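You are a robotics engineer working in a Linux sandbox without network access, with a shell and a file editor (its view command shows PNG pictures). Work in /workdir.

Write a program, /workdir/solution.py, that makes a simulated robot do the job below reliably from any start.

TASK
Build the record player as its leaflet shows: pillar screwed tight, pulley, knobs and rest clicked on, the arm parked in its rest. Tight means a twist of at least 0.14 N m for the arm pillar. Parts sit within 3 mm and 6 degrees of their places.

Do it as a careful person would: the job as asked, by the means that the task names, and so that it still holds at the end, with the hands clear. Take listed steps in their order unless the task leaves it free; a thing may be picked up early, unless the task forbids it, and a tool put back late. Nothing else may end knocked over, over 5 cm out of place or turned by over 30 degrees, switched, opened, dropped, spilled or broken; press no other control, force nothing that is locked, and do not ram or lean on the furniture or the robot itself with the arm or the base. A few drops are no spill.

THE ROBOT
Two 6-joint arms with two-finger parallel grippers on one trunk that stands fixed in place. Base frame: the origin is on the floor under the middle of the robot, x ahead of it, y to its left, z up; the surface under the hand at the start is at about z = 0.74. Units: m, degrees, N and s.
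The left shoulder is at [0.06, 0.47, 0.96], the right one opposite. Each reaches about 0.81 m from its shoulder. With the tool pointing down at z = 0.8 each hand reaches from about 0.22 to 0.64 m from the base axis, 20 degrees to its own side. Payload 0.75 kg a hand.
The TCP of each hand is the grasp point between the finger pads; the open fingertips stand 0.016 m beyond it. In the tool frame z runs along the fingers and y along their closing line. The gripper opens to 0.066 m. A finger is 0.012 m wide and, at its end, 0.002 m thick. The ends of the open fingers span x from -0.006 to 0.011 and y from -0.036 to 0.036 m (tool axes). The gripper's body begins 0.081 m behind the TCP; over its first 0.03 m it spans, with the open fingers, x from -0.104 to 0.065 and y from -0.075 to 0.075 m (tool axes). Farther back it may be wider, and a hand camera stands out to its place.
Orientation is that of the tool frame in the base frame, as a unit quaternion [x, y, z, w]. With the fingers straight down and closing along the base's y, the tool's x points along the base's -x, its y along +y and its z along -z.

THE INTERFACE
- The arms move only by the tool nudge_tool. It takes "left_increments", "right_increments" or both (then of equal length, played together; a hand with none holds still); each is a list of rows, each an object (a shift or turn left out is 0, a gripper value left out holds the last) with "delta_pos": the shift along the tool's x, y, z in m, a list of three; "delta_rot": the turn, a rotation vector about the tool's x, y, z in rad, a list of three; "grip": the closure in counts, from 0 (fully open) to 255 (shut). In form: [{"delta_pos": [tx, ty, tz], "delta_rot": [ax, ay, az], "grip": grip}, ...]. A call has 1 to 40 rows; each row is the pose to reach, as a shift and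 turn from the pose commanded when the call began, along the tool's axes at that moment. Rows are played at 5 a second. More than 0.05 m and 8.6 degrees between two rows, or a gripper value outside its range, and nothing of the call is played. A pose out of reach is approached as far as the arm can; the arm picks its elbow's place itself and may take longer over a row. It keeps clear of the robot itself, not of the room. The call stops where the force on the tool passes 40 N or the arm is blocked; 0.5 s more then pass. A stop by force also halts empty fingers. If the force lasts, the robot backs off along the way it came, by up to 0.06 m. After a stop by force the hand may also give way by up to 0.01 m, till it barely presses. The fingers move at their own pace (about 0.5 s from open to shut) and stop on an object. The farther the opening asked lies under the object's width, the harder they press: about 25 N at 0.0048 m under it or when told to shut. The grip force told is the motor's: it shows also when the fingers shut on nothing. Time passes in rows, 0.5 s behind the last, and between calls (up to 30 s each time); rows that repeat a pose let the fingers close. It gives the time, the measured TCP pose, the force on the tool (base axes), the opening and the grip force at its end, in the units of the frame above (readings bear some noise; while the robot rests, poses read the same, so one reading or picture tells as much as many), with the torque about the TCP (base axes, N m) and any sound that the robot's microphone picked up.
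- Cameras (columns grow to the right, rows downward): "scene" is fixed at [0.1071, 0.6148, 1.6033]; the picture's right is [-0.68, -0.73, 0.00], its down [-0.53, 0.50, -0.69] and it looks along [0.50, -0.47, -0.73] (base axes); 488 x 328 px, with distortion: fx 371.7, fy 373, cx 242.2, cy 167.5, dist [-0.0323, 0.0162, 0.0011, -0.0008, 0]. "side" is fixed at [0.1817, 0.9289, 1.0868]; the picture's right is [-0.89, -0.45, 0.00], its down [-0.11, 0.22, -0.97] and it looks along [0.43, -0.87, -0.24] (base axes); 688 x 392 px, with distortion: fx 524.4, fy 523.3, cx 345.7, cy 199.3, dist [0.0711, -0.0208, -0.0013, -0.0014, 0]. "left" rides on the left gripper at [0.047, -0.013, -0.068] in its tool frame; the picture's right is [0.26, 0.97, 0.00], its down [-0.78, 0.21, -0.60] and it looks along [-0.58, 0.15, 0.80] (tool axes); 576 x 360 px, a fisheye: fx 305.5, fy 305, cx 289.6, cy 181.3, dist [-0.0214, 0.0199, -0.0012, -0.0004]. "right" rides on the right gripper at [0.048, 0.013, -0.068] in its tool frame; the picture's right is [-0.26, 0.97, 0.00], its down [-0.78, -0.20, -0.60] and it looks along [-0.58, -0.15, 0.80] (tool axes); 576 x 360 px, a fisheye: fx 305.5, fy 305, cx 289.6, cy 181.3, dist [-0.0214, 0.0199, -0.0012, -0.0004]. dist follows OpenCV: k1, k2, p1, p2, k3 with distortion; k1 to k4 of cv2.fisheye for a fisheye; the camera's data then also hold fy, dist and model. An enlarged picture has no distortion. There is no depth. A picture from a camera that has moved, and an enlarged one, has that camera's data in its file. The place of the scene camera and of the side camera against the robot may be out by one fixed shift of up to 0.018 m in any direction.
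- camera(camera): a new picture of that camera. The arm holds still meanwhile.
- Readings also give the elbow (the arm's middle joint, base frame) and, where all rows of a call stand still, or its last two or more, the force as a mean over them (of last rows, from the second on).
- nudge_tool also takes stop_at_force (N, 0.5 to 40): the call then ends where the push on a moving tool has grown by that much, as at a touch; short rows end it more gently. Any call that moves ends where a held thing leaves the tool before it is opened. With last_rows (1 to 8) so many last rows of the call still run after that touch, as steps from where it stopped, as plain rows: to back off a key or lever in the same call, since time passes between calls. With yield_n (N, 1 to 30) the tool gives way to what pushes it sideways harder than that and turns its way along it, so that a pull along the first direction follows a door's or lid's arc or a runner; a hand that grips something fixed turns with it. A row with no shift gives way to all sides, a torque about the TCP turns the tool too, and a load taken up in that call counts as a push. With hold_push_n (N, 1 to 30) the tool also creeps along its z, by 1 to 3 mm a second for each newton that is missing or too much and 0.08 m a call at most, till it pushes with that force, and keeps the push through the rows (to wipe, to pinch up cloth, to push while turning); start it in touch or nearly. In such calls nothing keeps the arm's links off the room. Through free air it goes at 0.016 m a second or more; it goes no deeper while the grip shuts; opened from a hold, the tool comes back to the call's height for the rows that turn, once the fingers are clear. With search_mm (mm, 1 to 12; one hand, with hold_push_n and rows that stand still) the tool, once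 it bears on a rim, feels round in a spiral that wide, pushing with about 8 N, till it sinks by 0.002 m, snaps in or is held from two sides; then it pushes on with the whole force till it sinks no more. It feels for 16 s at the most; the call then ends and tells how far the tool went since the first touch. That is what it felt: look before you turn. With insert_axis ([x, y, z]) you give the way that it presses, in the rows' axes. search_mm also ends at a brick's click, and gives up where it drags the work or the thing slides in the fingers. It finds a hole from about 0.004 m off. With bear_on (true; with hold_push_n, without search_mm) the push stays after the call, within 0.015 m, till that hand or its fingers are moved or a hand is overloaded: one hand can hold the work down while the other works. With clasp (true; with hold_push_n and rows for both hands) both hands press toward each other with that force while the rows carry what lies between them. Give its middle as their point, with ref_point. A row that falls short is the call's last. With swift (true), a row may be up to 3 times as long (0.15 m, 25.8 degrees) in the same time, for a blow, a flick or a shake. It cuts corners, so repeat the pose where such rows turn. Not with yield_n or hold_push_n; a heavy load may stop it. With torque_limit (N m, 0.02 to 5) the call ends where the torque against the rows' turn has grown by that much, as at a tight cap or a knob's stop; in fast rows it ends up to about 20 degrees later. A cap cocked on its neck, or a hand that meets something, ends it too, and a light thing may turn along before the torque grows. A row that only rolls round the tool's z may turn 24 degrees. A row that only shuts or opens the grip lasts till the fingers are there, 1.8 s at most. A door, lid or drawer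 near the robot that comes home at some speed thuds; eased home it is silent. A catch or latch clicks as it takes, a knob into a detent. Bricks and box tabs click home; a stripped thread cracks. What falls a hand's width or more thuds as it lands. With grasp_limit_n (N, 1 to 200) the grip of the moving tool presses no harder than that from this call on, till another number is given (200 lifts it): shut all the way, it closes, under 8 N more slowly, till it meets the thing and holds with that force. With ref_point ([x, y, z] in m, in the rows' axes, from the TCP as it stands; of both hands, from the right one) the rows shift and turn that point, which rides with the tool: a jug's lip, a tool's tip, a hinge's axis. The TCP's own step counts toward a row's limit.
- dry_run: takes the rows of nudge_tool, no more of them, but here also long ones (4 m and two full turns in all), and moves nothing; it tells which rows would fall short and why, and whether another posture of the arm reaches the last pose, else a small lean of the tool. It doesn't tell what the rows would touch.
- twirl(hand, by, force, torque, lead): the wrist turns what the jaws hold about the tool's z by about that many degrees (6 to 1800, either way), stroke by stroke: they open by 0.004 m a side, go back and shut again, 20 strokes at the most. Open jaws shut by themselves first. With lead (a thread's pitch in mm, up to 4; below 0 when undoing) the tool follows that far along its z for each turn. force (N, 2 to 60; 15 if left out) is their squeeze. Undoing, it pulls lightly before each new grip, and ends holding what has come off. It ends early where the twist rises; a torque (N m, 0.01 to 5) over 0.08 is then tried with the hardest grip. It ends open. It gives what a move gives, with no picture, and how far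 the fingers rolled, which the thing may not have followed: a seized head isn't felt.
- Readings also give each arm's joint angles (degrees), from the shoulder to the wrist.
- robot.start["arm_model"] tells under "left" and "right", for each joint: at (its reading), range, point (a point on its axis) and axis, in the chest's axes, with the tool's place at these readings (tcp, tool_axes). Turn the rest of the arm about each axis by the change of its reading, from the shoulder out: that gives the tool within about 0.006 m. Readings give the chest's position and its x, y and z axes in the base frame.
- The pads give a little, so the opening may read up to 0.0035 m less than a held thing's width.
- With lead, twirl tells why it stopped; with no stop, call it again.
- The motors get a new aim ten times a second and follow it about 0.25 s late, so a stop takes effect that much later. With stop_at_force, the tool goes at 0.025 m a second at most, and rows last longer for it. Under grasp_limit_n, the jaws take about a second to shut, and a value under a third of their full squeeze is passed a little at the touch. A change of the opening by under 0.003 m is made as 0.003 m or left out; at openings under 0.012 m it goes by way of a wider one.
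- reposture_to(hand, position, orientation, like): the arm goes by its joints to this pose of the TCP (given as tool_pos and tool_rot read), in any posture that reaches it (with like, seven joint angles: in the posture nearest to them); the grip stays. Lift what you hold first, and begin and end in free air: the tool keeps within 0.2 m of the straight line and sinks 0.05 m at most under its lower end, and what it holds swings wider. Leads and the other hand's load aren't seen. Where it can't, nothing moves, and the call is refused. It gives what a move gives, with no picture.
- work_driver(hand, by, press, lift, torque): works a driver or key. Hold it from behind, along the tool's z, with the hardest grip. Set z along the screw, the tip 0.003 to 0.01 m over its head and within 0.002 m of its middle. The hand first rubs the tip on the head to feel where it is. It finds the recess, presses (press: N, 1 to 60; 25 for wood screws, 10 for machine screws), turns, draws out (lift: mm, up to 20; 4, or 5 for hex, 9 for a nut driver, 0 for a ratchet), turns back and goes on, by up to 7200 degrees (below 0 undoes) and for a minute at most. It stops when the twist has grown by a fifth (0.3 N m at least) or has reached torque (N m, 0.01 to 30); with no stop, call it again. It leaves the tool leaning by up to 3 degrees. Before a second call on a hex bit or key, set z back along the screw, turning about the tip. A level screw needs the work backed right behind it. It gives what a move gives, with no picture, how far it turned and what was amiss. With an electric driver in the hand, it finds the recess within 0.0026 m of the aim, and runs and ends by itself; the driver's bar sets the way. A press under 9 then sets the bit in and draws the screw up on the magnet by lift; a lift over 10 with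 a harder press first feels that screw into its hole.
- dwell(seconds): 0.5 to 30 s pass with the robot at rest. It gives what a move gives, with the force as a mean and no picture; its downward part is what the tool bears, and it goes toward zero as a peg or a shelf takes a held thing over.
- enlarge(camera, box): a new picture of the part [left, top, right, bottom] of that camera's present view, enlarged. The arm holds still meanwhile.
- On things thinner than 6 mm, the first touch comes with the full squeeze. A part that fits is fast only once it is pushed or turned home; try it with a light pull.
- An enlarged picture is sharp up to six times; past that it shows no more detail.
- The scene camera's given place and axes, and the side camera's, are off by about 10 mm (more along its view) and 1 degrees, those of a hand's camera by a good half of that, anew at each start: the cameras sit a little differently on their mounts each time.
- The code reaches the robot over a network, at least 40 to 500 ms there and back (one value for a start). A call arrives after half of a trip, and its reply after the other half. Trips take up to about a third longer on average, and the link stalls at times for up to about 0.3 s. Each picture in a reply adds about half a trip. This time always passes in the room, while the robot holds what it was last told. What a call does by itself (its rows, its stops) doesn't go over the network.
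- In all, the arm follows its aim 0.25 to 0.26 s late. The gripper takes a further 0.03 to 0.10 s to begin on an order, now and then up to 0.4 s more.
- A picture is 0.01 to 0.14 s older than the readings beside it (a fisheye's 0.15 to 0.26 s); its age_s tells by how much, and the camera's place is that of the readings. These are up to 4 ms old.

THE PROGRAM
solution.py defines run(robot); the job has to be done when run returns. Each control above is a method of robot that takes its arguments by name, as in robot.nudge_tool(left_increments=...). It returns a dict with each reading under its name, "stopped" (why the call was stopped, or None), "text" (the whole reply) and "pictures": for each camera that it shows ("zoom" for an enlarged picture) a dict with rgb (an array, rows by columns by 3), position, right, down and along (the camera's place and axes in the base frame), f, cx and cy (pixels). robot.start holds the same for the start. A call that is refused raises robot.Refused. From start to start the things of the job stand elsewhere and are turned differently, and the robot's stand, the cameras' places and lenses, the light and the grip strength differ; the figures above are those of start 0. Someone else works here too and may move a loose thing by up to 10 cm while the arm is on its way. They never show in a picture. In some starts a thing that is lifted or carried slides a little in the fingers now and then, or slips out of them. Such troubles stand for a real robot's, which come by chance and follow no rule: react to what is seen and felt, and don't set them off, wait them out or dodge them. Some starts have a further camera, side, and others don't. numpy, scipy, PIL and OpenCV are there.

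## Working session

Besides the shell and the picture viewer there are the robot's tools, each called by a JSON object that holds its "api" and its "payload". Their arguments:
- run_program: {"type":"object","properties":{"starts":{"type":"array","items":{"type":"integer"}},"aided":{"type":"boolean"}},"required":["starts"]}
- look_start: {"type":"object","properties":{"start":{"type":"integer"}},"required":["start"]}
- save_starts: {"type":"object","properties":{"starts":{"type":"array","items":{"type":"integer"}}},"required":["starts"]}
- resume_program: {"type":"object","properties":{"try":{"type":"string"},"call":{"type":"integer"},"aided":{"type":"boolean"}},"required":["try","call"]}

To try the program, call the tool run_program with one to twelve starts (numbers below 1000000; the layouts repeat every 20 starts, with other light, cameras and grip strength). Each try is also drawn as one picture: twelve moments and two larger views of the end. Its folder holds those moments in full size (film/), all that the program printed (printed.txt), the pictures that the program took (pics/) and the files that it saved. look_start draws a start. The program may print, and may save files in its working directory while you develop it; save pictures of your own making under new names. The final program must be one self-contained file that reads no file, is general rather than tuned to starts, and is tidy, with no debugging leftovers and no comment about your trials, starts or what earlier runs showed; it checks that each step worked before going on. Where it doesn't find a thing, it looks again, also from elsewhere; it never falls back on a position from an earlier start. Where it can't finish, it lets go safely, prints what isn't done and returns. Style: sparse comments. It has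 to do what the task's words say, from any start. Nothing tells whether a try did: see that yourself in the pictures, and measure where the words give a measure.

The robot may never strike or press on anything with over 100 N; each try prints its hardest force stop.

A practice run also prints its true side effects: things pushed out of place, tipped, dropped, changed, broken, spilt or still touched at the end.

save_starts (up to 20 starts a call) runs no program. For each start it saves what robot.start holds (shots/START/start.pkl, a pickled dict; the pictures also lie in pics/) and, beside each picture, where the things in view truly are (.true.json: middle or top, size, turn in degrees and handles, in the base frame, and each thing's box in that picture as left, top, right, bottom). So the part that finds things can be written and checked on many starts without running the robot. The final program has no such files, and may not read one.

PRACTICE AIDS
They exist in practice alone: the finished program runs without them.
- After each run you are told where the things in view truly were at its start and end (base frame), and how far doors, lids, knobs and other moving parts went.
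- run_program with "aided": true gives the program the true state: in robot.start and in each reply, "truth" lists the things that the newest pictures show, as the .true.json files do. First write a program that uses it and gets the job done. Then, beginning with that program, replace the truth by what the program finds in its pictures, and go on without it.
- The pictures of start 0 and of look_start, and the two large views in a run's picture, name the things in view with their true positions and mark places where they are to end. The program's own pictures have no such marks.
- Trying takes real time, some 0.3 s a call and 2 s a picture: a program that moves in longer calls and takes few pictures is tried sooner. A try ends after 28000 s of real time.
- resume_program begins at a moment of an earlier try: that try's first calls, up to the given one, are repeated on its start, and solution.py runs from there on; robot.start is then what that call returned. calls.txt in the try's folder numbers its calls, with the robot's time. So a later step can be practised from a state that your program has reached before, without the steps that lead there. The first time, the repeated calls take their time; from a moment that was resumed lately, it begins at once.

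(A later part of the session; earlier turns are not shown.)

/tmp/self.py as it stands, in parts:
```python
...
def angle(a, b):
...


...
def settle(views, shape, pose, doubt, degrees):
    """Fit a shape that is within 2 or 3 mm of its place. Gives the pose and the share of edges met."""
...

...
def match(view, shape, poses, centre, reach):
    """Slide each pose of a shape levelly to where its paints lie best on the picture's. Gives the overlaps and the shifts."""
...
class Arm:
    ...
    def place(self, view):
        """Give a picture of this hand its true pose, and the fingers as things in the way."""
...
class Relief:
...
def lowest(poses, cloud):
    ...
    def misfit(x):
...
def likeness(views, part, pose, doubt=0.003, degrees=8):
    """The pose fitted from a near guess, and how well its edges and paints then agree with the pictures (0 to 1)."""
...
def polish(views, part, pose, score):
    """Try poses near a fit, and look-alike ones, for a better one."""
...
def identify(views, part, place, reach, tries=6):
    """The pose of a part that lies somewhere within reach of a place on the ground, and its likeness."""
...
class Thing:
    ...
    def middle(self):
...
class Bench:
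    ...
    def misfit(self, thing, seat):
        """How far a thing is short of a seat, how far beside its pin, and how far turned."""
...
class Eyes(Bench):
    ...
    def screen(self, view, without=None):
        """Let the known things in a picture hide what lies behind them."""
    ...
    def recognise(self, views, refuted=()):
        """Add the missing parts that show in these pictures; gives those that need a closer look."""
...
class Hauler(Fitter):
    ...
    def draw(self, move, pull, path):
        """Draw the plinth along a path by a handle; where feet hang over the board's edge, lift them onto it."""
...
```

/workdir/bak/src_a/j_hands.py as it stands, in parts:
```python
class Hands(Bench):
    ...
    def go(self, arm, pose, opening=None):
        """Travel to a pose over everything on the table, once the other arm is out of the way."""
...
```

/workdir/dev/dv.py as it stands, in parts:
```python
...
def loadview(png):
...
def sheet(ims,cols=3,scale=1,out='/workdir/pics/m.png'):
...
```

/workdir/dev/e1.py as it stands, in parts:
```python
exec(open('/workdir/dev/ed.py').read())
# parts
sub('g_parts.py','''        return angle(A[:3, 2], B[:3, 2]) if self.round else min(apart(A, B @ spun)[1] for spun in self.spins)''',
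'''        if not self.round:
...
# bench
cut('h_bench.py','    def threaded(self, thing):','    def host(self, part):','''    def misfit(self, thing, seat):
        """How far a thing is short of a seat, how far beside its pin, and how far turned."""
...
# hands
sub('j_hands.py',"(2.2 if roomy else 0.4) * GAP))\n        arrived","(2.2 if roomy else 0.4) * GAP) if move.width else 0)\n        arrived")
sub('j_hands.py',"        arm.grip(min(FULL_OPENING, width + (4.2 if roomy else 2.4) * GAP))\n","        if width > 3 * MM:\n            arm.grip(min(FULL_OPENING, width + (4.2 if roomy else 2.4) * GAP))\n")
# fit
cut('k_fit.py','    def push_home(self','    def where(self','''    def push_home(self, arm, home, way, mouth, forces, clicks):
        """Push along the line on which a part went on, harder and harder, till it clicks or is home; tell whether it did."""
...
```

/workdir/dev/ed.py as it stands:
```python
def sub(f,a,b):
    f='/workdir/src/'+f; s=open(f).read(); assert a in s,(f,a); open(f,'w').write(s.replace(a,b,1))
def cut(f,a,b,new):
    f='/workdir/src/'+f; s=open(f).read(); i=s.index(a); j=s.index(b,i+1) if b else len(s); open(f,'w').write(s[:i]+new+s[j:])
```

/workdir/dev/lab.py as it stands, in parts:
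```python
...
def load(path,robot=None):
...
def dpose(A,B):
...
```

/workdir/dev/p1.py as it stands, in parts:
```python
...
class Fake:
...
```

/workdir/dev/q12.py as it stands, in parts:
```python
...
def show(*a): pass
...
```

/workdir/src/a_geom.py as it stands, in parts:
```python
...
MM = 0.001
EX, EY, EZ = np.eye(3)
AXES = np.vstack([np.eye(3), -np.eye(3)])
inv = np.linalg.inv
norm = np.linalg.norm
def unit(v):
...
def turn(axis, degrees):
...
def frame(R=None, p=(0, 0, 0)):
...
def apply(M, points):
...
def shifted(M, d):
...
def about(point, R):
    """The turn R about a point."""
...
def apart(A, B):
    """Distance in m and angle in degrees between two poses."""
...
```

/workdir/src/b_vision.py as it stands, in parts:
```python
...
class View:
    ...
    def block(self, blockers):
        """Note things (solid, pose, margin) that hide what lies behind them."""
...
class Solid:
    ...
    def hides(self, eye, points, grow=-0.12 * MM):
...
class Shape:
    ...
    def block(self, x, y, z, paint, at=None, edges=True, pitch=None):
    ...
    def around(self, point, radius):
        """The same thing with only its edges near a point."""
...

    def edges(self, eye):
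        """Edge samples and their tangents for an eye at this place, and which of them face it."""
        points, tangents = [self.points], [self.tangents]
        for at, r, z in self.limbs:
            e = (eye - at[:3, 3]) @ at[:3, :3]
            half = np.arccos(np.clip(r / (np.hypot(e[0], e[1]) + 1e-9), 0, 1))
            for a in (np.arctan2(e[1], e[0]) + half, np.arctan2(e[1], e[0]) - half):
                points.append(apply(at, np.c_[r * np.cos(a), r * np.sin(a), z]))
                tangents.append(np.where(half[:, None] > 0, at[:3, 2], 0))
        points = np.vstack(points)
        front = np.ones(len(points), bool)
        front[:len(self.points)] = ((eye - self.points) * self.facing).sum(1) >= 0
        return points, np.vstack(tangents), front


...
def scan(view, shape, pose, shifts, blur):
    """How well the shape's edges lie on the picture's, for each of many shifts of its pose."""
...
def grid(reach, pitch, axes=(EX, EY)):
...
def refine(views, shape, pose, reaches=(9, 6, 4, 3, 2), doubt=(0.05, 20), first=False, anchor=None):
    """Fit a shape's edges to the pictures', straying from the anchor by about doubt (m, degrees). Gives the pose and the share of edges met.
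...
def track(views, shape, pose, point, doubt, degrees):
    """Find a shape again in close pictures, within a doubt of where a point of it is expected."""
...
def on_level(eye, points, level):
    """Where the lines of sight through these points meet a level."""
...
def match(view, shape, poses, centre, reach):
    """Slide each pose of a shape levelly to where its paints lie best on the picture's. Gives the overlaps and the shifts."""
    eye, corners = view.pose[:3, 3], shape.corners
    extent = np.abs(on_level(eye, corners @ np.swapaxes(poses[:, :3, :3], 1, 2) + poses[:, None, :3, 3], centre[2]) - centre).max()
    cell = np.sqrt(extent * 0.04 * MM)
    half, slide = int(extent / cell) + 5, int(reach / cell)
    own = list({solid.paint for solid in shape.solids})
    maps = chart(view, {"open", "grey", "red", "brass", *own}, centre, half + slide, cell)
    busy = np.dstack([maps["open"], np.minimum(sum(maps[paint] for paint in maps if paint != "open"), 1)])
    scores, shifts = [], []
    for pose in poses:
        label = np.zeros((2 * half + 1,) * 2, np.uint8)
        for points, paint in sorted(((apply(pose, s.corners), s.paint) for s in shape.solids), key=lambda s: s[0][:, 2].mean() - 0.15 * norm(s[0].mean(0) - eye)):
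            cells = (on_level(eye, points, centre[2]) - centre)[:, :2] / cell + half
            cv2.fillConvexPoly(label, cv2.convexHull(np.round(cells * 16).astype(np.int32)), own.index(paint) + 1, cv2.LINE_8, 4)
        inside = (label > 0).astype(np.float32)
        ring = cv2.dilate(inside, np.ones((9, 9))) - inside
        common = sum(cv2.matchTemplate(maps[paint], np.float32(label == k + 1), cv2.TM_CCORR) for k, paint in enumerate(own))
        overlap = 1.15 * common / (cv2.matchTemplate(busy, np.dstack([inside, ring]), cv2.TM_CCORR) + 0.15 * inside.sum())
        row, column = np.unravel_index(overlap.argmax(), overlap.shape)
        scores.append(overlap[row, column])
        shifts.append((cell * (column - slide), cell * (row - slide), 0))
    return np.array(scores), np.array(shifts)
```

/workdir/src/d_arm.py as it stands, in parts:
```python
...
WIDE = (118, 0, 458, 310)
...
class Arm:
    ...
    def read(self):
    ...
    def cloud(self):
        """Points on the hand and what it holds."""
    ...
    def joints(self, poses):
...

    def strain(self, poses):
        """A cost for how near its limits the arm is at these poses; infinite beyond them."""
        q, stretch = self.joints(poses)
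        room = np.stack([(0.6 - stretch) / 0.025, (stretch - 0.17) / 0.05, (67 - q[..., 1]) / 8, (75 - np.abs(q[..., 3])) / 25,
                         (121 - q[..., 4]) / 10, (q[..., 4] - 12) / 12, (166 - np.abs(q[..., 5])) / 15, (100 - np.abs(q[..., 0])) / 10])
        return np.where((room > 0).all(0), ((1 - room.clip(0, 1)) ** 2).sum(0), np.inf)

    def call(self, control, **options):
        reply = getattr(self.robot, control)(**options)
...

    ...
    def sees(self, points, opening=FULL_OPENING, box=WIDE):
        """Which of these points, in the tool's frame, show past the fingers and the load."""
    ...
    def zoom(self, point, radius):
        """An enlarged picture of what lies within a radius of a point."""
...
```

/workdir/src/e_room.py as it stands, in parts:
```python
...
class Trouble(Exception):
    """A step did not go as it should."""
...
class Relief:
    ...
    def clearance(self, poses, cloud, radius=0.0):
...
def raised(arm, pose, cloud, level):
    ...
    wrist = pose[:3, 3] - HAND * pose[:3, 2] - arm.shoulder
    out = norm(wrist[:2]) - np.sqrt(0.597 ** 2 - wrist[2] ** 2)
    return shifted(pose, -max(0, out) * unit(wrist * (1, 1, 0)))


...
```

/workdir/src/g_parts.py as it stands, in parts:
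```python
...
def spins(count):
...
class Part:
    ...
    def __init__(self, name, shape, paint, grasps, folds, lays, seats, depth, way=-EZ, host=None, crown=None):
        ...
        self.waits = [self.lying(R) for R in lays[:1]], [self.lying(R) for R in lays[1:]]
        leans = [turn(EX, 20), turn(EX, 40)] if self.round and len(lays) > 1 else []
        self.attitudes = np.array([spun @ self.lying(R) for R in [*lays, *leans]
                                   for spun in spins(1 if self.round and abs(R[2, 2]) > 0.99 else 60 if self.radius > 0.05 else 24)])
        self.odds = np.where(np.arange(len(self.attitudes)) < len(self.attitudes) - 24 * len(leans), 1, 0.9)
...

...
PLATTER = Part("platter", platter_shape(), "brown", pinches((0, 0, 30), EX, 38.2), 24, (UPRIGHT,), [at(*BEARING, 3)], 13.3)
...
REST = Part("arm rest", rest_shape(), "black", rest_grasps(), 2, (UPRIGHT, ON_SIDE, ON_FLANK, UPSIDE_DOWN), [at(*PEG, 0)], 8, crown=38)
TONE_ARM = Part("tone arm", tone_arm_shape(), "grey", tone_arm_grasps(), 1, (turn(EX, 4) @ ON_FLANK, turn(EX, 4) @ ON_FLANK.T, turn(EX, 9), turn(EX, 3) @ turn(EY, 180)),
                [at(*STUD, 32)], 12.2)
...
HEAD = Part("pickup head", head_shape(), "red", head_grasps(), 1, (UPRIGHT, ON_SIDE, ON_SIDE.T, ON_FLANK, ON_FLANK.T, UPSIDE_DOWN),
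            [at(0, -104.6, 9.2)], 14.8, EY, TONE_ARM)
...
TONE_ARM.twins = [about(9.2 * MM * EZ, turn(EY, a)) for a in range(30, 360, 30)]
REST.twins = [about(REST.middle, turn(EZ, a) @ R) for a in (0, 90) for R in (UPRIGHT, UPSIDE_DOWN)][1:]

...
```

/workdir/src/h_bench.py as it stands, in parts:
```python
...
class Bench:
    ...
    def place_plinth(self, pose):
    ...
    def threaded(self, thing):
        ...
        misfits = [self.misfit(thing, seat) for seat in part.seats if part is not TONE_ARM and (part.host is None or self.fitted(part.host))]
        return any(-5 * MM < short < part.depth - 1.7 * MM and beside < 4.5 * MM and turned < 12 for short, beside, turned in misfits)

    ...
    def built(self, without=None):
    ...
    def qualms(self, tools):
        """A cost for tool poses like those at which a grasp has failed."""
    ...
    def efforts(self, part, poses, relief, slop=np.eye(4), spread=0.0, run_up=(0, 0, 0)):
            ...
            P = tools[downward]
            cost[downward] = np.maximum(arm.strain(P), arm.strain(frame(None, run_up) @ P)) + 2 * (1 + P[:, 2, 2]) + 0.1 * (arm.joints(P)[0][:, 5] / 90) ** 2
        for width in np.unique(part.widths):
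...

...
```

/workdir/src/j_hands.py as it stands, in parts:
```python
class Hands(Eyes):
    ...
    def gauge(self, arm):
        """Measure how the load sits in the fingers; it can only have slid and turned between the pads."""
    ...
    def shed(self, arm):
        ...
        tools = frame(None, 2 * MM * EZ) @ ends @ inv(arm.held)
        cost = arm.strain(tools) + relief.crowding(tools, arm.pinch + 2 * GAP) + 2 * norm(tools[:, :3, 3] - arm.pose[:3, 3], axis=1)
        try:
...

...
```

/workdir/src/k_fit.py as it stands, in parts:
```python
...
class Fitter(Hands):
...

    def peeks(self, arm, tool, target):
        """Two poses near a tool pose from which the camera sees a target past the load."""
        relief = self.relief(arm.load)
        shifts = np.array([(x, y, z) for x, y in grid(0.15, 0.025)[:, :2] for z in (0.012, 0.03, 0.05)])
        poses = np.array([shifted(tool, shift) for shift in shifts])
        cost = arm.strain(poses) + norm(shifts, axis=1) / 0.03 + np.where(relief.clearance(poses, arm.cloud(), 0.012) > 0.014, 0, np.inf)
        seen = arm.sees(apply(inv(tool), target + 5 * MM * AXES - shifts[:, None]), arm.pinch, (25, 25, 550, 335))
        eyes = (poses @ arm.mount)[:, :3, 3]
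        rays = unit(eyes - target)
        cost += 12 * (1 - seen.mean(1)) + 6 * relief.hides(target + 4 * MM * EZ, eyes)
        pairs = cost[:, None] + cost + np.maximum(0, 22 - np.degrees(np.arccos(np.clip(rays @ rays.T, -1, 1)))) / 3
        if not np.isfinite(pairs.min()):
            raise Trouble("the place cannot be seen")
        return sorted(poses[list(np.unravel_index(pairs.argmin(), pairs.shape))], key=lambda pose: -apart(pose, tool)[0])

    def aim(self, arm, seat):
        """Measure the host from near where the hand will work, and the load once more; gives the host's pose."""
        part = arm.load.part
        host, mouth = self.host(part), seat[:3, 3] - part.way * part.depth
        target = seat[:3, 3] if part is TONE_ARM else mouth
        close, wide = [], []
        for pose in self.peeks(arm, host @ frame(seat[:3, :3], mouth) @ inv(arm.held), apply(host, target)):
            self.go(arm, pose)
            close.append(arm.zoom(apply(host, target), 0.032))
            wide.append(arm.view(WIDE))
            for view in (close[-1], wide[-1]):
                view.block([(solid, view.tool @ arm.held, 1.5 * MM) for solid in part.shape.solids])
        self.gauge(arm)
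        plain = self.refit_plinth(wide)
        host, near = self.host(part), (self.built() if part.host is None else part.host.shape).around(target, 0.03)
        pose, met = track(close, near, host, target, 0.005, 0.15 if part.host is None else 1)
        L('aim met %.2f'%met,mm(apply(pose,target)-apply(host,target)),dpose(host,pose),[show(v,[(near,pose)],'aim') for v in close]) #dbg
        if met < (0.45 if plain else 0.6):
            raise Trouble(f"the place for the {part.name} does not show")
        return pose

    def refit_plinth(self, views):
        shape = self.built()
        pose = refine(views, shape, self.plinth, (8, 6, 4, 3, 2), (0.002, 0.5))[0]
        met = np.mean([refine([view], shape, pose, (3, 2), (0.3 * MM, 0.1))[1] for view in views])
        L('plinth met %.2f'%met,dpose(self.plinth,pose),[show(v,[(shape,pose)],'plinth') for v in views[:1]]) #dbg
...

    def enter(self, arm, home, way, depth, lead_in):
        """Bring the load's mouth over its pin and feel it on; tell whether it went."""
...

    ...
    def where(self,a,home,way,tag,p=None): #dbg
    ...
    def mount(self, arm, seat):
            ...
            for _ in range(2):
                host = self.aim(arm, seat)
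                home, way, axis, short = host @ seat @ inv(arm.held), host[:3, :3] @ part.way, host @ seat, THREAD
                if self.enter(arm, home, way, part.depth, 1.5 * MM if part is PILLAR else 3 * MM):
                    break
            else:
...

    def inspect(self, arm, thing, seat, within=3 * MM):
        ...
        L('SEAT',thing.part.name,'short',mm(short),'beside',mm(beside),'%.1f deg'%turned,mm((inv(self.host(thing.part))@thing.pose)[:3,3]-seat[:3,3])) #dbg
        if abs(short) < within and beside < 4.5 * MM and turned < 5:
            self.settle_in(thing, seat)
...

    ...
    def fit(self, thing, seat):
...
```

View /workdir/pics/m.png

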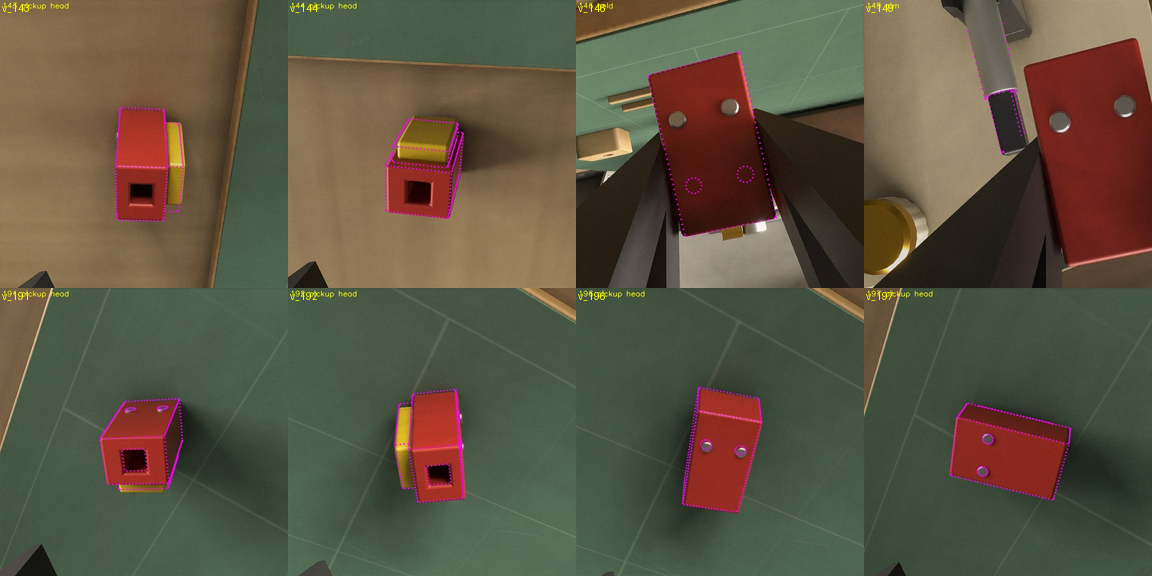

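```bash
cd /workdir && cat > /tmp/e2.py <<'EOF'
exec(open('/workdir/dev/ed.py').read())
sub('g_parts.py','''REST.twins =''','''HEAD.twins = [about(HEAD.middle, turn(EZ, 180))]
REST.twins =''')
sub('g_parts.py','''        leans = [turn(EX, 20), turn(EX, 40)] if self.round and len(lays) > 1 else []''','''        leans = [turn(EX, a) for a in ((20, 40) if len(lays) > 1 else (12, 24)) if self.round]''')
sub('g_parts.py','''spins(1 if self.round and abs(R[2, 2]) > 0.99 else 60 if self.radius > 0.05 else 24)''','''spins(60 if self.radius > 0.05 and not self.round else 1 if self.round and abs(R[2, 2]) > 0.99 else 24)''')
cut('d_arm.py','    def strain(','    def call(','''    def strain(self, poses, heavy=False):
        """A cost for how near its limits the arm is at these poses; infinite beyond them. At full stretch it cannot raise a heavy load."""
        q, stretch = self.joints(poses)
        room = np.stack([(0.6 - stretch) / 0.025, (stretch - 0.17) / 0.05, (67 - q[..., 1]) / 8, (75 - np.abs(q[..., 3])) / 25,
                         (121 - q[..., 4]) / 10, (q[..., 4] - 12) / 12, (166 - np.abs(q[..., 5])) / 15, (100 - np.abs(q[..., 0])) / 10])
        return np.where((room > 0).all(0), ((1 - room.clip(0, 1)) ** 2).sum(0) + heavy * np.maximum(0, (stretch - 0.57) / 0.012) ** 2, np.inf)

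''')
sub('h_bench.py','''            cost[downward] = np.maximum(arm.strain(P), arm.strain(frame(None, run_up) @ P)) + 2 * (1 + P[:, 2, 2]) + 0.1 * (arm.joints(P)[0][:, 5] / 90) ** 2''',
'''            strain = arm.strain(np.array([P, frame(None, run_up) @ P]), part is PLATTER).max(0)
            cost[downward] = strain + 2 * (1 + P[:, 2, 2]) + 0.1 * (arm.joints(P)[0][:, 5] / 90) ** 2''')
sub('h_bench.py','beside < 4.5 * MM and turned < 12','beside < 6.5 * MM and turned < 12')
sub('k_fit.py','beside < 4.5 * MM and turned < 5','beside < 6.5 * MM and turned < 5')
sub('j_hands.py','cost = arm.strain(tools) + relief','cost = arm.strain(tools, thing.part is PLATTER) + relief')
sub('e_room.py','''    out = norm(wrist[:2]) - np.sqrt(0.597 ** 2 - wrist[2] ** 2)''','''    out = norm(wrist[:2]) - np.sqrt((0.583 if arm.load and arm.load.part is PLATTER else 0.597) ** 2 - wrist[2] ** 2)''')
cut('k_fit.py','    def peeks(','    def enter(','''    def peeks(self, arm, tool, target):
        """Two poses near a tool pose from which the camera sees a target past the load."""
        part, relief = arm.load.part, self.relief(arm.load)
        shifts = np.array([(x, y, z) for x, y in grid(0.15, 0.025)[:, :2] for z in (0.012, 0.03, 0.05)])
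        poses = np.array([shifted(tool, shift) for shift in shifts])
        cost = arm.strain(poses, part is PLATTER) + norm(shifts, axis=1) / 0.03 + self.qualms(poses)
        cost[relief.clearance(poses, arm.cloud(), 0.012) < 0.014] = np.inf
        probes = target + (4.5 * MM + 0.06 * part.radius) * AXES
        seen = arm.sees(apply(inv(tool), probes - shifts[:, None]), arm.pinch, (25, 25, 550, 335))
        eyes = (poses @ arm.mount)[:, :3, 3]
        rays = unit(eyes - target)
        cost += 12 * (1 - seen.mean(1)) + 6 * relief.hides(target + 4 * MM * EZ, eyes)
        pairs = cost[:, None] + cost + np.maximum(0, 22 - np.degrees(np.arccos(np.clip(rays @ rays.T, -1, 1)))) / 3
        if not np.isfinite(pairs.min()):
            raise Trouble("the place cannot be seen")
        return sorted(poses[list(np.unravel_index(pairs.argmin(), pairs.shape))], key=lambda pose: -apart(pose, tool)[0])

    def aim(self, arm, seat):
        """Measure the host from near where the hand will work, and the load once more; gives the host's pose, or None."""
        part = arm.load.part
        host, mouth = self.host(part), seat[:3, 3] - part.way * part.depth
        target = seat[:3, 3] if part is TONE_ARM else mouth
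        close, wide, peeks = [], [], self.peeks(arm, host @ frame(seat[:3, :3], mouth) @ inv(arm.held), apply(host, target))
        for pose in peeks:
            self.go(arm, pose)
            close.append(arm.zoom(apply(host, target), 0.032))
            wide.append(arm.view(WIDE))
            for view in (close[-1], wide[-1]):
                view.block([(solid, view.tool @ arm.held, 1.5 * MM) for solid in part.shape.solids])
        self.gauge(arm)
        self.refit_plinth(wide)
        host, near = self.host(part), (self.built() if part.host is None else part.host.shape).around(target, 0.03)
        pose, met = track(close, near, host, target, 0.006, 0.15 if part.host is None else 1)
        L('aim met %.2f'%met,mm(apply(pose,target)-apply(host,target)),dpose(host,pose),[show(v,[(near,pose)],'aim') for v in close]) #dbg
        if met > 0.48:
            return pose
        self.flops += peeks
        return None

    def refit_plinth(self, views):
        """Measure the plinth in close pictures, as the arm's readings err differently in each posture; tell whether it showed."""
        shape, shifts, fits = self.built(), grid(0.012, 0.0015), []
        for shift in (0 * EZ, shifts[sum(scan(view, shape, self.plinth, shifts, 3) for view in views).argmax()]):
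            pose = refine(views, shape, shifted(self.plinth, shift), (8, 6, 4, 3, 2), (0.002, 0.5))[0]
            fits.append((pose, np.mean([refine([view], shape, pose, (3, 2), (0.3 * MM, 0.1))[1] for view in views]) - 5 * norm(shift)))
        pose, met = max(fits, key=lambda fit: fit[1])
        L('plinth met %.2f'%met,'(%.2f %.2f)'%(fits[0][1],fits[1][1]),dpose(self.plinth,pose),[show(v,[(shape,pose)],'plinth') for v in views[:1]]) #dbg
        if met > 0.42:
            self.place_plinth(pose)
        return met > 0.42

''')
sub('k_fit.py','''                host = self.aim(arm, seat)
''','''                host = self.aim(arm, seat)
                if host is None:
                    continue
''')
EOF
python /tmp/e2.py; grep -n "^AXES" src/a_geom.py; grep -n "def track" -A3 src/b_vision.py | head -2; sed -n 1,400p runs/031_start157/calls.txt | grep -n -E "enlarge|camera" | tail -2; grep -E "^--- (6[3-5][0-9]) (enlarge|camera)" runs/031_start157/texts.txt
```

```text
14:AXES = np.vstack([np.eye(3), -np.eye(3)])
320:def track(views, shape, pose, point, doubt, degrees):
321-    """Find a shape again in close pictures, within a doubt of where a point of it is expected."""
398:398 651.0 s enlarge
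400:400 654.5 s enlarge
--- 652 enlarge {'camera': 'left', 'box': [215, 19, 366, 170]}
--- 653 enlarge {'camera': 'left', 'box': [118, 0, 458, 310]}
--- 655 enlarge {'camera': 'left', 'box': [213, 24, 367, 178]}
--- 656 enlarge {'camera': 'left', 'box': [118, 0, 458, 310]}
--- 658 enlarge {'camera': 'left', 'box': [118, 0, 458, 310]}
```

```bash
cd /workdir && cat > dev/q19.py <<'EOF'
exec(open('/workdir/dev/p1.py').read().split("if __name__")[0])
import re
def L(*a): print(*a)
def show(*a): return ''
def job(run,n):
    j=load(f'/workdir/runs/{run}/ck_{n}.pkl',Fake()); j.__dict__.setdefault('stuck',[]); j.__dict__.setdefault('flops',[]); return j
def aview(run,n,arm,width=FULL_OPENING):
    v=loadview(f'/workdir/runs/{run}/pics/{n:03d}_zoom.png'); s=np.array(arm.seats); seat=frame(Rotation.from_matrix(s[:,:3,:3]).mean().as_matrix(),s[:,:3,3].mean(0))
    v.arm,v.read,v.width=arm,v.told@inv(seat),width; return arm.place(v)
if __name__=='__main__':
    run='031_start157'; j=job(run,658); a=j.arms[0]; p=j.plinth
    t=time.process_time(); j.refit_plinth([aview(run,n,a) for n in (653,656)]); print(time.process_time()-t)
    print(j.misfit([t for t in j.things if t.part is IDLER][0],IDLER.seats[0]))
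    run='031_start158'; j=job(run,713); a=j.arms[1]; th=[t for t in j.things if t.part is HEAD][0]
    ns=[int(x) for x in re.findall(r'--- (\d+) enlarge',open(f'/workdir/runs/{run}/texts.txt').read()) if 713<int(x)<725][:2]
    V=[j.screen(aview(run,n,a),th) for n in ns]; f=likeness(V,HEAD,track(V,HEAD.shape,th.pose,HEAD.middle,0.01,8)[0]); g=polish(V,HEAD,*f); print(f[1],g[1],dpose(f[0],g[0]))
    run='031_start143'; j=job(run,614); a=j.arms[0]; print(PLATTER.attitudes.shape,[p.attitudes.shape[0] for p in PARTS])
    ns=[int(x) for x in re.findall(r'--- (\d+) enlarge',open(f'/workdir/runs/{run}/texts.txt').read()) if 597<int(x)<=614][-2:]
    th=[t for t in j.things if t.part is PLATTER][0]; V=[j.screen(aview(run,n,a),th) for n in ns]; t=time.process_time()
    f=identify(V,PLATTER,np.r_[th.middle[:2],lowest(th.pose,PLATTER.cloud)],0.02); g=polish(V,PLATTER,*f); print(f[1],g[1],angle(g[0][:3,2],EZ),apply(g[0],PLATTER.middle),time.process_time()-t)
EOF
python dev/q19.py
```

```text
plinth met 0.37 (0.22 0.37) [-0.6 -4.5 -0.8] [-0.1  0.  -0. ] ['']
0.28529054899999995
(np.float64(-0.0008161817434296671), np.float64(0.004990367619006988), np.float64(0.4431098544869539))
0.0 0.0 [0. 0. 0.] [-0. -0.  0.]
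(49, 4, 4) [73, 73, 74, 49, 74, 96, 240, 73, 144]Traceback (most recent call last):
  File "/workdir/dev/q19.py", line 19, in <module>
    th=[t for t in j.things if t.part is PLATTER][0]; V=[j.screen(aview(run,n,a),th) for n in ns]; t=time.process_time()
                                                                  ~~~~~^^^^^^^^^
  File "/workdir/dev/q19.py", line 8, in aview
    v=loadview(f'/workdir/runs/{run}/pics/{n:03d}_zoom.png'); s=np.array(arm.seats); seat=frame(Rotation.from_matrix(s[:,:3,:3]).mean().as_matrix(),s[:,:3,3].mean(0))
  File "<string>", line 11, in loadview
FileNotFoundError: [Errno 2] No such file or directory: '/workdir/runs/031_start143/pics/614_zoom.json'
```

```bash
cd /workdir && ls runs/031_start157/pics | grep png | sort -n | awk -F_ '$1>640 && $1<665' | tr '\n' ' '; echo; ls runs/031_start158/pics | grep png | sort -n | awk -F_ '$1>705 && $1<735' | tr '\n' ' '; grep -E "^--- (7[0-2][0-9]) (enlarge|camera)" runs/031_start158/texts.txt;  ls runs/031_start143/pics | grep png | sort -n | awk -F_ '$1>595 && $1<625' | tr '\n' ' ';  grep -E "^--- (59[0-9]|6[01][0-9]) (enlarge|camera)" runs/031_start143/texts.txt; head -3 runs/031_start143/calls.txt; head -2 runs/031_start143/texts.txt; ls runs/031_start143/pics | grep png | sort -n | head -5
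```

```text
651_zoom.png 653_zoom.png 654_zoom.png 656_zoom.png 657_zoom.png 658_zoom.png 
707_zoom.png 709_zoom.png 710_zoom.png 712_zoom.png 713_zoom.png 715_zoom.png 717_zoom.png 719_zoom.png 731_zoom.png 733_zoom.png 734_zoom.png --- 709 enlarge {'camera': 'right', 'box': [218, 35, 362, 180]}
--- 710 enlarge {'camera': 'right', 'box': [118, 0, 458, 310]}
--- 712 enlarge {'camera': 'right', 'box': [212, 22, 360, 170]}
--- 713 enlarge {'camera': 'right', 'box': [118, 0, 458, 310]}
--- 715 enlarge {'camera': 'right', 'box': [204, 17, 362, 175]}
--- 717 enlarge {'camera': 'right', 'box': [213, 22, 372, 181]}
--- 719 enlarge {'camera': 'right', 'box': [238, 46, 378, 187]}
596_zoom.png 599_zoom.png 601_zoom.png 603_zoom.png 605_zoom.png 607_zoom.png 609_zoom.png 612_zoom.png 615_zoom.png 617_zoom.png 620_zoom.png 622_zoom.png 624_zoom.png --- 590 enlarge {'camera': 'left', 'box': [116, 0, 474, 358]}
--- 592 enlarge {'camera': 'left', 'box': [35, 0, 134, 99]}
--- 593 enlarge {'camera': 'left', 'box': [118, 0, 458, 310]}
--- 595 enlarge {'camera': 'left', 'box': [447, 106, 546, 204]}
--- 596 enlarge {'camera': 'left', 'box': [118, 0, 458, 310]}
--- 597 enlarge {'camera': 'left', 'box': [113, 0, 471, 358]}
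--- 608 enlarge {'camera': 'left', 'box': [118, 0, 458, 310]}
--- 610 enlarge {'camera': 'left', 'box': [118, 0, 458, 310]}
--- 612 enlarge {'camera': 'left', 'box': [162, 0, 412, 250]}
--- 614 enlarge {'camera': 'left', 'box': [162, 0, 412, 249]}
--- 616 enlarge {'camera': 'left', 'box': [118, 0, 458, 310]}
--- 618 enlarge {'camera': 'left', 'box': [118, 0, 458, 310]}
1 3.2 s nudge_tool
2 7.0 s nudge_tool
3 7.1 s camera
--- 1 nudge_tool {'left_increments': 13}
t: 3.2
000_left.png
000_right.png
000_scene.png
000_side.png
004_scene.png
```

```bash
cd /workdir && python - <<'EOF'
s=open('dev/q19.py').read()
s=s.replace("    v=loadview(f'/workdir/runs/{run}/pics/{n:03d}_zoom.png');","""    ns=[int(x) for x in re.findall(r'--- (\\d+) enlarge',open(f'/workdir/runs/{run}/texts.txt').read())]; fs=sorted(glob.glob(f'/workdir/runs/{run}/pics/*_zoom.png'),key=lambda f:int(f.split('/')[-1].split('_')[0]))
    if len(ns)!=len(fs): print('count',len(ns),len(fs))
    v=loadview(fs[ns.index(n)]);""")
open('dev/q19.py','w').write(s)
EOF
python dev/q19.py
```

```text
plinth met 0.61 (0.35 0.61) [-2.5 -4.2 -1.4] [ 0.1  0.2 -0.4] ['']
0.38773449000000015
(np.float64(0.0002506021105570938), np.float64(0.0007553986436501883), np.float64(0.28213367777516857))
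0.77703273 0.77703273 [0. 0. 0.] [-0.  0.  0.]
(49, 4, 4) [73, 73, 74, 49, 74, 96, 240, 73, 144]
0.43178102 0.5047246 12.699171261099638 [0.481 0.101 0.794] 6.151420709
```

```bash
cd /workdir && cat > dev/q20.py <<'EOF'
exec(open('/workdir/dev/q19.py').read().split("if __name__=='__main__':\n    run")[0])
run='031_start158'; j=job(run,713); a=j.arms[1]; th=[t for t in j.things if t.part is HEAD][0]
V=[j.screen(aview(run,n,a),th) for n in (715,717)]; f=likeness(V,HEAD,track(V,HEAD.shape,th.pose,HEAD.middle,0.01,8)[0])
g=likeness(V,HEAD,f[0]@HEAD.twins[0]); ims=[]
for p,s in (f,g):
    print(s,settle(V,HEAD.shape,p,0.003,8)[1],[match(v,HEAD.shape,p[None],apply(p,HEAD.middle),2*MM)[0][0] for v in V]); ims+=[draw(v,[(HEAD.shape,p)])[100:480,100:480] for v in V]
run='031_start143'; j=job(run,614); a=j.arms[0]
th=[t for t in j.things if t.part is PLATTER][0]; V=[j.screen(aview(run,n,a),th) for n in (612,614)]
f=identify(V,PLATTER,np.r_[th.middle[:2],lowest(th.pose,PLATTER.cloud)],0.02); g=polish(V,PLATTER,*f); print(th.middle,f[1],g[1])
for p,s in (f,g): ims+=[cv2.resize(draw(v,[(PLATTER.shape,p)]),(380,380)) for v in V]
sheet(ims,4,0.8)
EOF
python dev/q20.py; grep -A12 "^def platter_shape" src/c_shapes.py
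```

```text
0.77703273 0.687351256748717 [np.float32(0.85872257), np.float32(0.8770584)]
0.7706131 0.7571445153168016 [np.float32(0.93338203), np.float32(0.63652587)]
[0.477 0.075 0.818] 0.43178102 0.5047246
def platter_shape():
    s = Shape(4)
    s.lathe([(75.5, 0), (75.5, 21.2)], "pale")
    s.lathe([(72, 21.2), (72, 22.1)], "brown", rings=(1,))
    s.lathe([(19.1, 22.1), (19.1, 36.9), (16, 40.1)], "pale", pitch=1.5)
    return s


def pillar_shape():
    s = Shape(1)
    s.lathe([(13.5, 0), (13.5, 13.4)], "black")
    s.lathe([(11.05, 13.4), (11.05, 17.9), (11.05, 32)], "black", rings=(1, 2))
    return bored(s, 4.4, 32, 5.4)
```

View /workdir/pics/m.png

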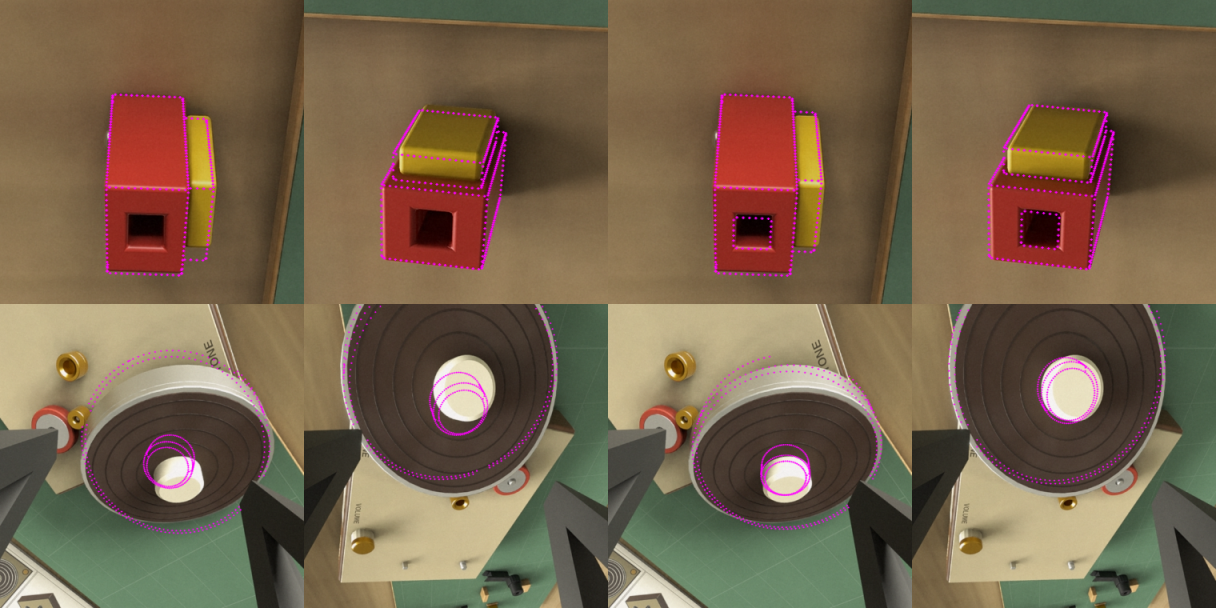

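```bash
cd /workdir && sed -n 1,92p src/c_shapes.py
```

```text
ALONG_Y = frame(turn(EX, -90))
MOTOR, IDLER_PIN, BEARING = (-71.0, 20.8), (-71.0, 46.6), (-39.8, 5.0)
KNOB_SHAFTS, STUD, PEG = [(-104.8, -75.8), (30.1, -75.8)], (80.3, 55.0), (80.3, -22.1)


def at(x, y, z=0):
    return frame(None, (x, y, z))


def rim(x, y, pitch):
    s = Shape(pitch)
    s.outline([(-x, y, 0), (x, y, 0), (x, -y, 0), (-x, -y, 0)])
    return s


def plinth_shape():
    s = Shape(0.9).add(rim(122, 92, 2.7), np.eye(4))

    def pin(place, r, foot, top, chamfer):
        s.lathe([(r, foot), (r, top - chamfer), (r - chamfer, top)], "pale", at(*place))

    s.block((-125, 125), (-95, 95), (-39, -1.5), "brown", edges=False)
    s.block((-122, 122), (-92, 92), (-1.5, 0), "cream", edges=False)
    s.lathe([(4.9, 0), (4.9, 1.9)], "black", at(*MOTOR))
    s.lathe([(6, 0), (6, 1.9)], "pale", at(*IDLER_PIN))
    s.lathe([(8.2, 0), (8.2, 3.45), (8.2, 16.3)], "brass", at(*BEARING))
    s.ring(6.3, 16.3, at(*BEARING))
    pin(MOTOR, 2, 1.9, 12.3, 0.7)
    pin(IDLER_PIN, 3, 1.9, 16.3, 0.8)
    for shaft in KNOB_SHAFTS:
        pin(shaft, 3, 0, 10.6, 0.8)
    pin(STUD, 4, 0, 10.2, 1)
    s.block((-2.55, 2.55), (-2.55, 2.55), (0, 8), "pale", at(*PEG))
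    return s


def board_shape():
    """The green board with its holders: a block, a bar, a peg and two rails."""
    s = Shape(1.5)
    s.block((-430, 430), (-165, 165), (-10, 0), "green", edges=False)
    for x, y, a, b, height in ((270, 76, 15, 15, 14), (270, 0, 14, 3.6, 19), (191, -30, 2.6, 2.6, 6), (338, 31, 2, 12, 3), (362, 31, 2, 12, 3)):
        s.block((x - a, x + a), (y - b, y + b), (0, height), "wood")
    return s


def box_shape(x, y, z, paint=None):
    s = Shape()
    s.block(x, y, z, paint, edges=False)
    return s


def bored(s, r, height, top=None):
    s.ring(r, 0, facing=-1)
    s.ring(top or r, height, facing=1)
    return s


def pulley_shape():
    s = Shape(0.8)
    s.lathe([(6.5, 0), (6.92, 0.4), (6.92, 13.6), (6.5, 14)], "brass", rings=(1, 2))
    return bored(s, 3.02, 14)


def idler_shape():
    s = Shape(1.2)
    s.lathe([(17, 0.2), (17.75, 0.9), (17.75, 10.1), (17, 10.8)], "red", rings=(1, 2))
    s.lathe([(13.4, 0), (13.4, 0.2)], "pale", rings=(0,))
    s.lathe([(13.4, 10.8), (13.4, 11)], "pale", rings=(1,))
    return bored(s, 4.2, 11)


def knob_shape():
    s = Shape(1)
    s.lathe([(11, 0), (11, 10)], "pale")
    s.lathe([(10.95, 10), (10.95, 14.9), (9.45, 16.5)], "brass", rings=(1, 2))
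    s.ring(4.2, 0, facing=-1)
    return s


def platter_shape():
    s = Shape(4)
    s.lathe([(75.5, 0), (75.5, 21.2)], "pale")
    s.lathe([(72, 21.2), (72, 22.1)], "brown", rings=(1,))
    s.lathe([(19.1, 22.1), (19.1, 36.9), (16, 40.1)], "pale", pitch=1.5)
    return s


def pillar_shape():
    s = Shape(1)
    s.lathe([(13.5, 0), (13.5, 13.4)], "black")
    s.lathe([(11.05, 13.4), (11.05, 17.9), (11.05, 32)], "black", rings=(1, 2))
    return bored(s, 4.4, 32, 5.4)
```

```bash
cd /workdir && cat > /tmp/e3.py <<'EOF'
exec(open('/workdir/dev/ed.py').read())
sub('b_vision.py','''    def edges(self, eye):''','''    def layers(self, eyes):
        """For each eye, the solids from back to front."""
        rank = np.zeros((len(eyes), len(self.solids)))
        for (i, a), (j, b) in itertools.permutations(enumerate(self.solids), 2):
            gaps = (b.corners @ a.planes[:, :3].T + a.planes[:, 3]).min(0)
            if gaps.max() > -MM:
                parting = a.planes[gaps.argmax()]
                rank[:, [i, j]] += np.outer(np.sign(eyes @ parting[:3] + parting[3]), (-1, 1))
        return [[self.solids[k] for k in order] for order in rank.argsort(1)]

    def edges(self, eye):''')
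cut('b_vision.py','    for pose in poses:\n        label','        inside = ','''    for pose, solids in zip(poses, shape.layers(((eye - poses[:, None, :3, 3]) @ poses[:, :3, :3])[:, 0])):
        label = np.zeros((2 * half + 1,) * 2, np.uint8)
        for solid in solids:
            cells = (on_level(eye, apply(pose, solid.corners), centre[2]) - centre)[:, :2] / cell + half
            cv2.fillConvexPoly(label, cv2.convexHull(np.round(cells * 16).astype(np.int32)), own.index(solid.paint) + 1, cv2.LINE_8, 4)
''')
EOF
python /tmp/e3.py; python dev/q20.py; cat > dev/q21.py <<'EOF'
exec(open('/workdir/dev/q19.py').read().split("if __name__=='__main__':\n    run")[0])
run='031_start143'; j=job(run,614); a=j.arms[0]
j.things=[t for t in j.things if t.part is not PLATTER]; j.ghosts=[]
ns=[int(x) for x in re.findall(r'--- (\d+) enlarge {.camera.: .left., .box.: .118, 0',open(f'/workdir/runs/{run}/texts.txt').read()) if 614<int(x)<640]; print(ns)
V=[aview(run,n,a) for n in ns[2:]]; t=time.process_time(); j.recognise(V); print(time.process_time()-t)
th=[t for t in j.things if t.part is PLATTER][0]
ims=[cv2.resize(draw(v,[(PLATTER.shape,th.pose)]),(380,380)) for v in V[:4]]
V=[j.screen(aview(run,n,a),th) for n in (612,614)]
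f=max([identify(V,PLATTER,np.r_[th.middle[:2],lowest(th.pose,PLATTER.cloud)],0.02),likeness(V,PLATTER,track(V,PLATTER.shape,th.pose,PLATTER.middle,0.01,8)[0])],key=lambda f:f[1]); g=polish(V,PLATTER,*f); print(th.middle,f[1],g[1],angle(g[0][:3,2],EZ),apply(g[0],PLATTER.middle))
for p,s in (f,g): ims+=[cv2.resize(draw(v,[(PLATTER.shape,p)]),(380,380)) for v in V]
sheet(ims,4,0.8)
EOF
python dev/q21.py; grep TRUTH runs/031_start143/log.txt | grep -o "'turntable platter': [^)]*)"
```

```text
0.7933793 0.687351256748717 [np.float32(0.9241086), np.float32(0.8770584)]
0.8308848 0.7571445153168016 [np.float32(0.93338203), np.float32(0.8776129)]
[0.477 0.075 0.818] 0.43178102 0.5047246
[616, 618, 620, 622, 624, 626, 638]
brown [('tter', np.float32(0.82), 2)]
 found platter [481.9 103.8 801.8] tilt 27 0.82 
1.4304449989999997
[0.482 0.104 0.802] 0.83044875 0.83044875 27.141623917719297 [0.482 0.103 0.802]
'turntable platter': [([0.48, 0.11, 0.802], -34.0, 27)
```

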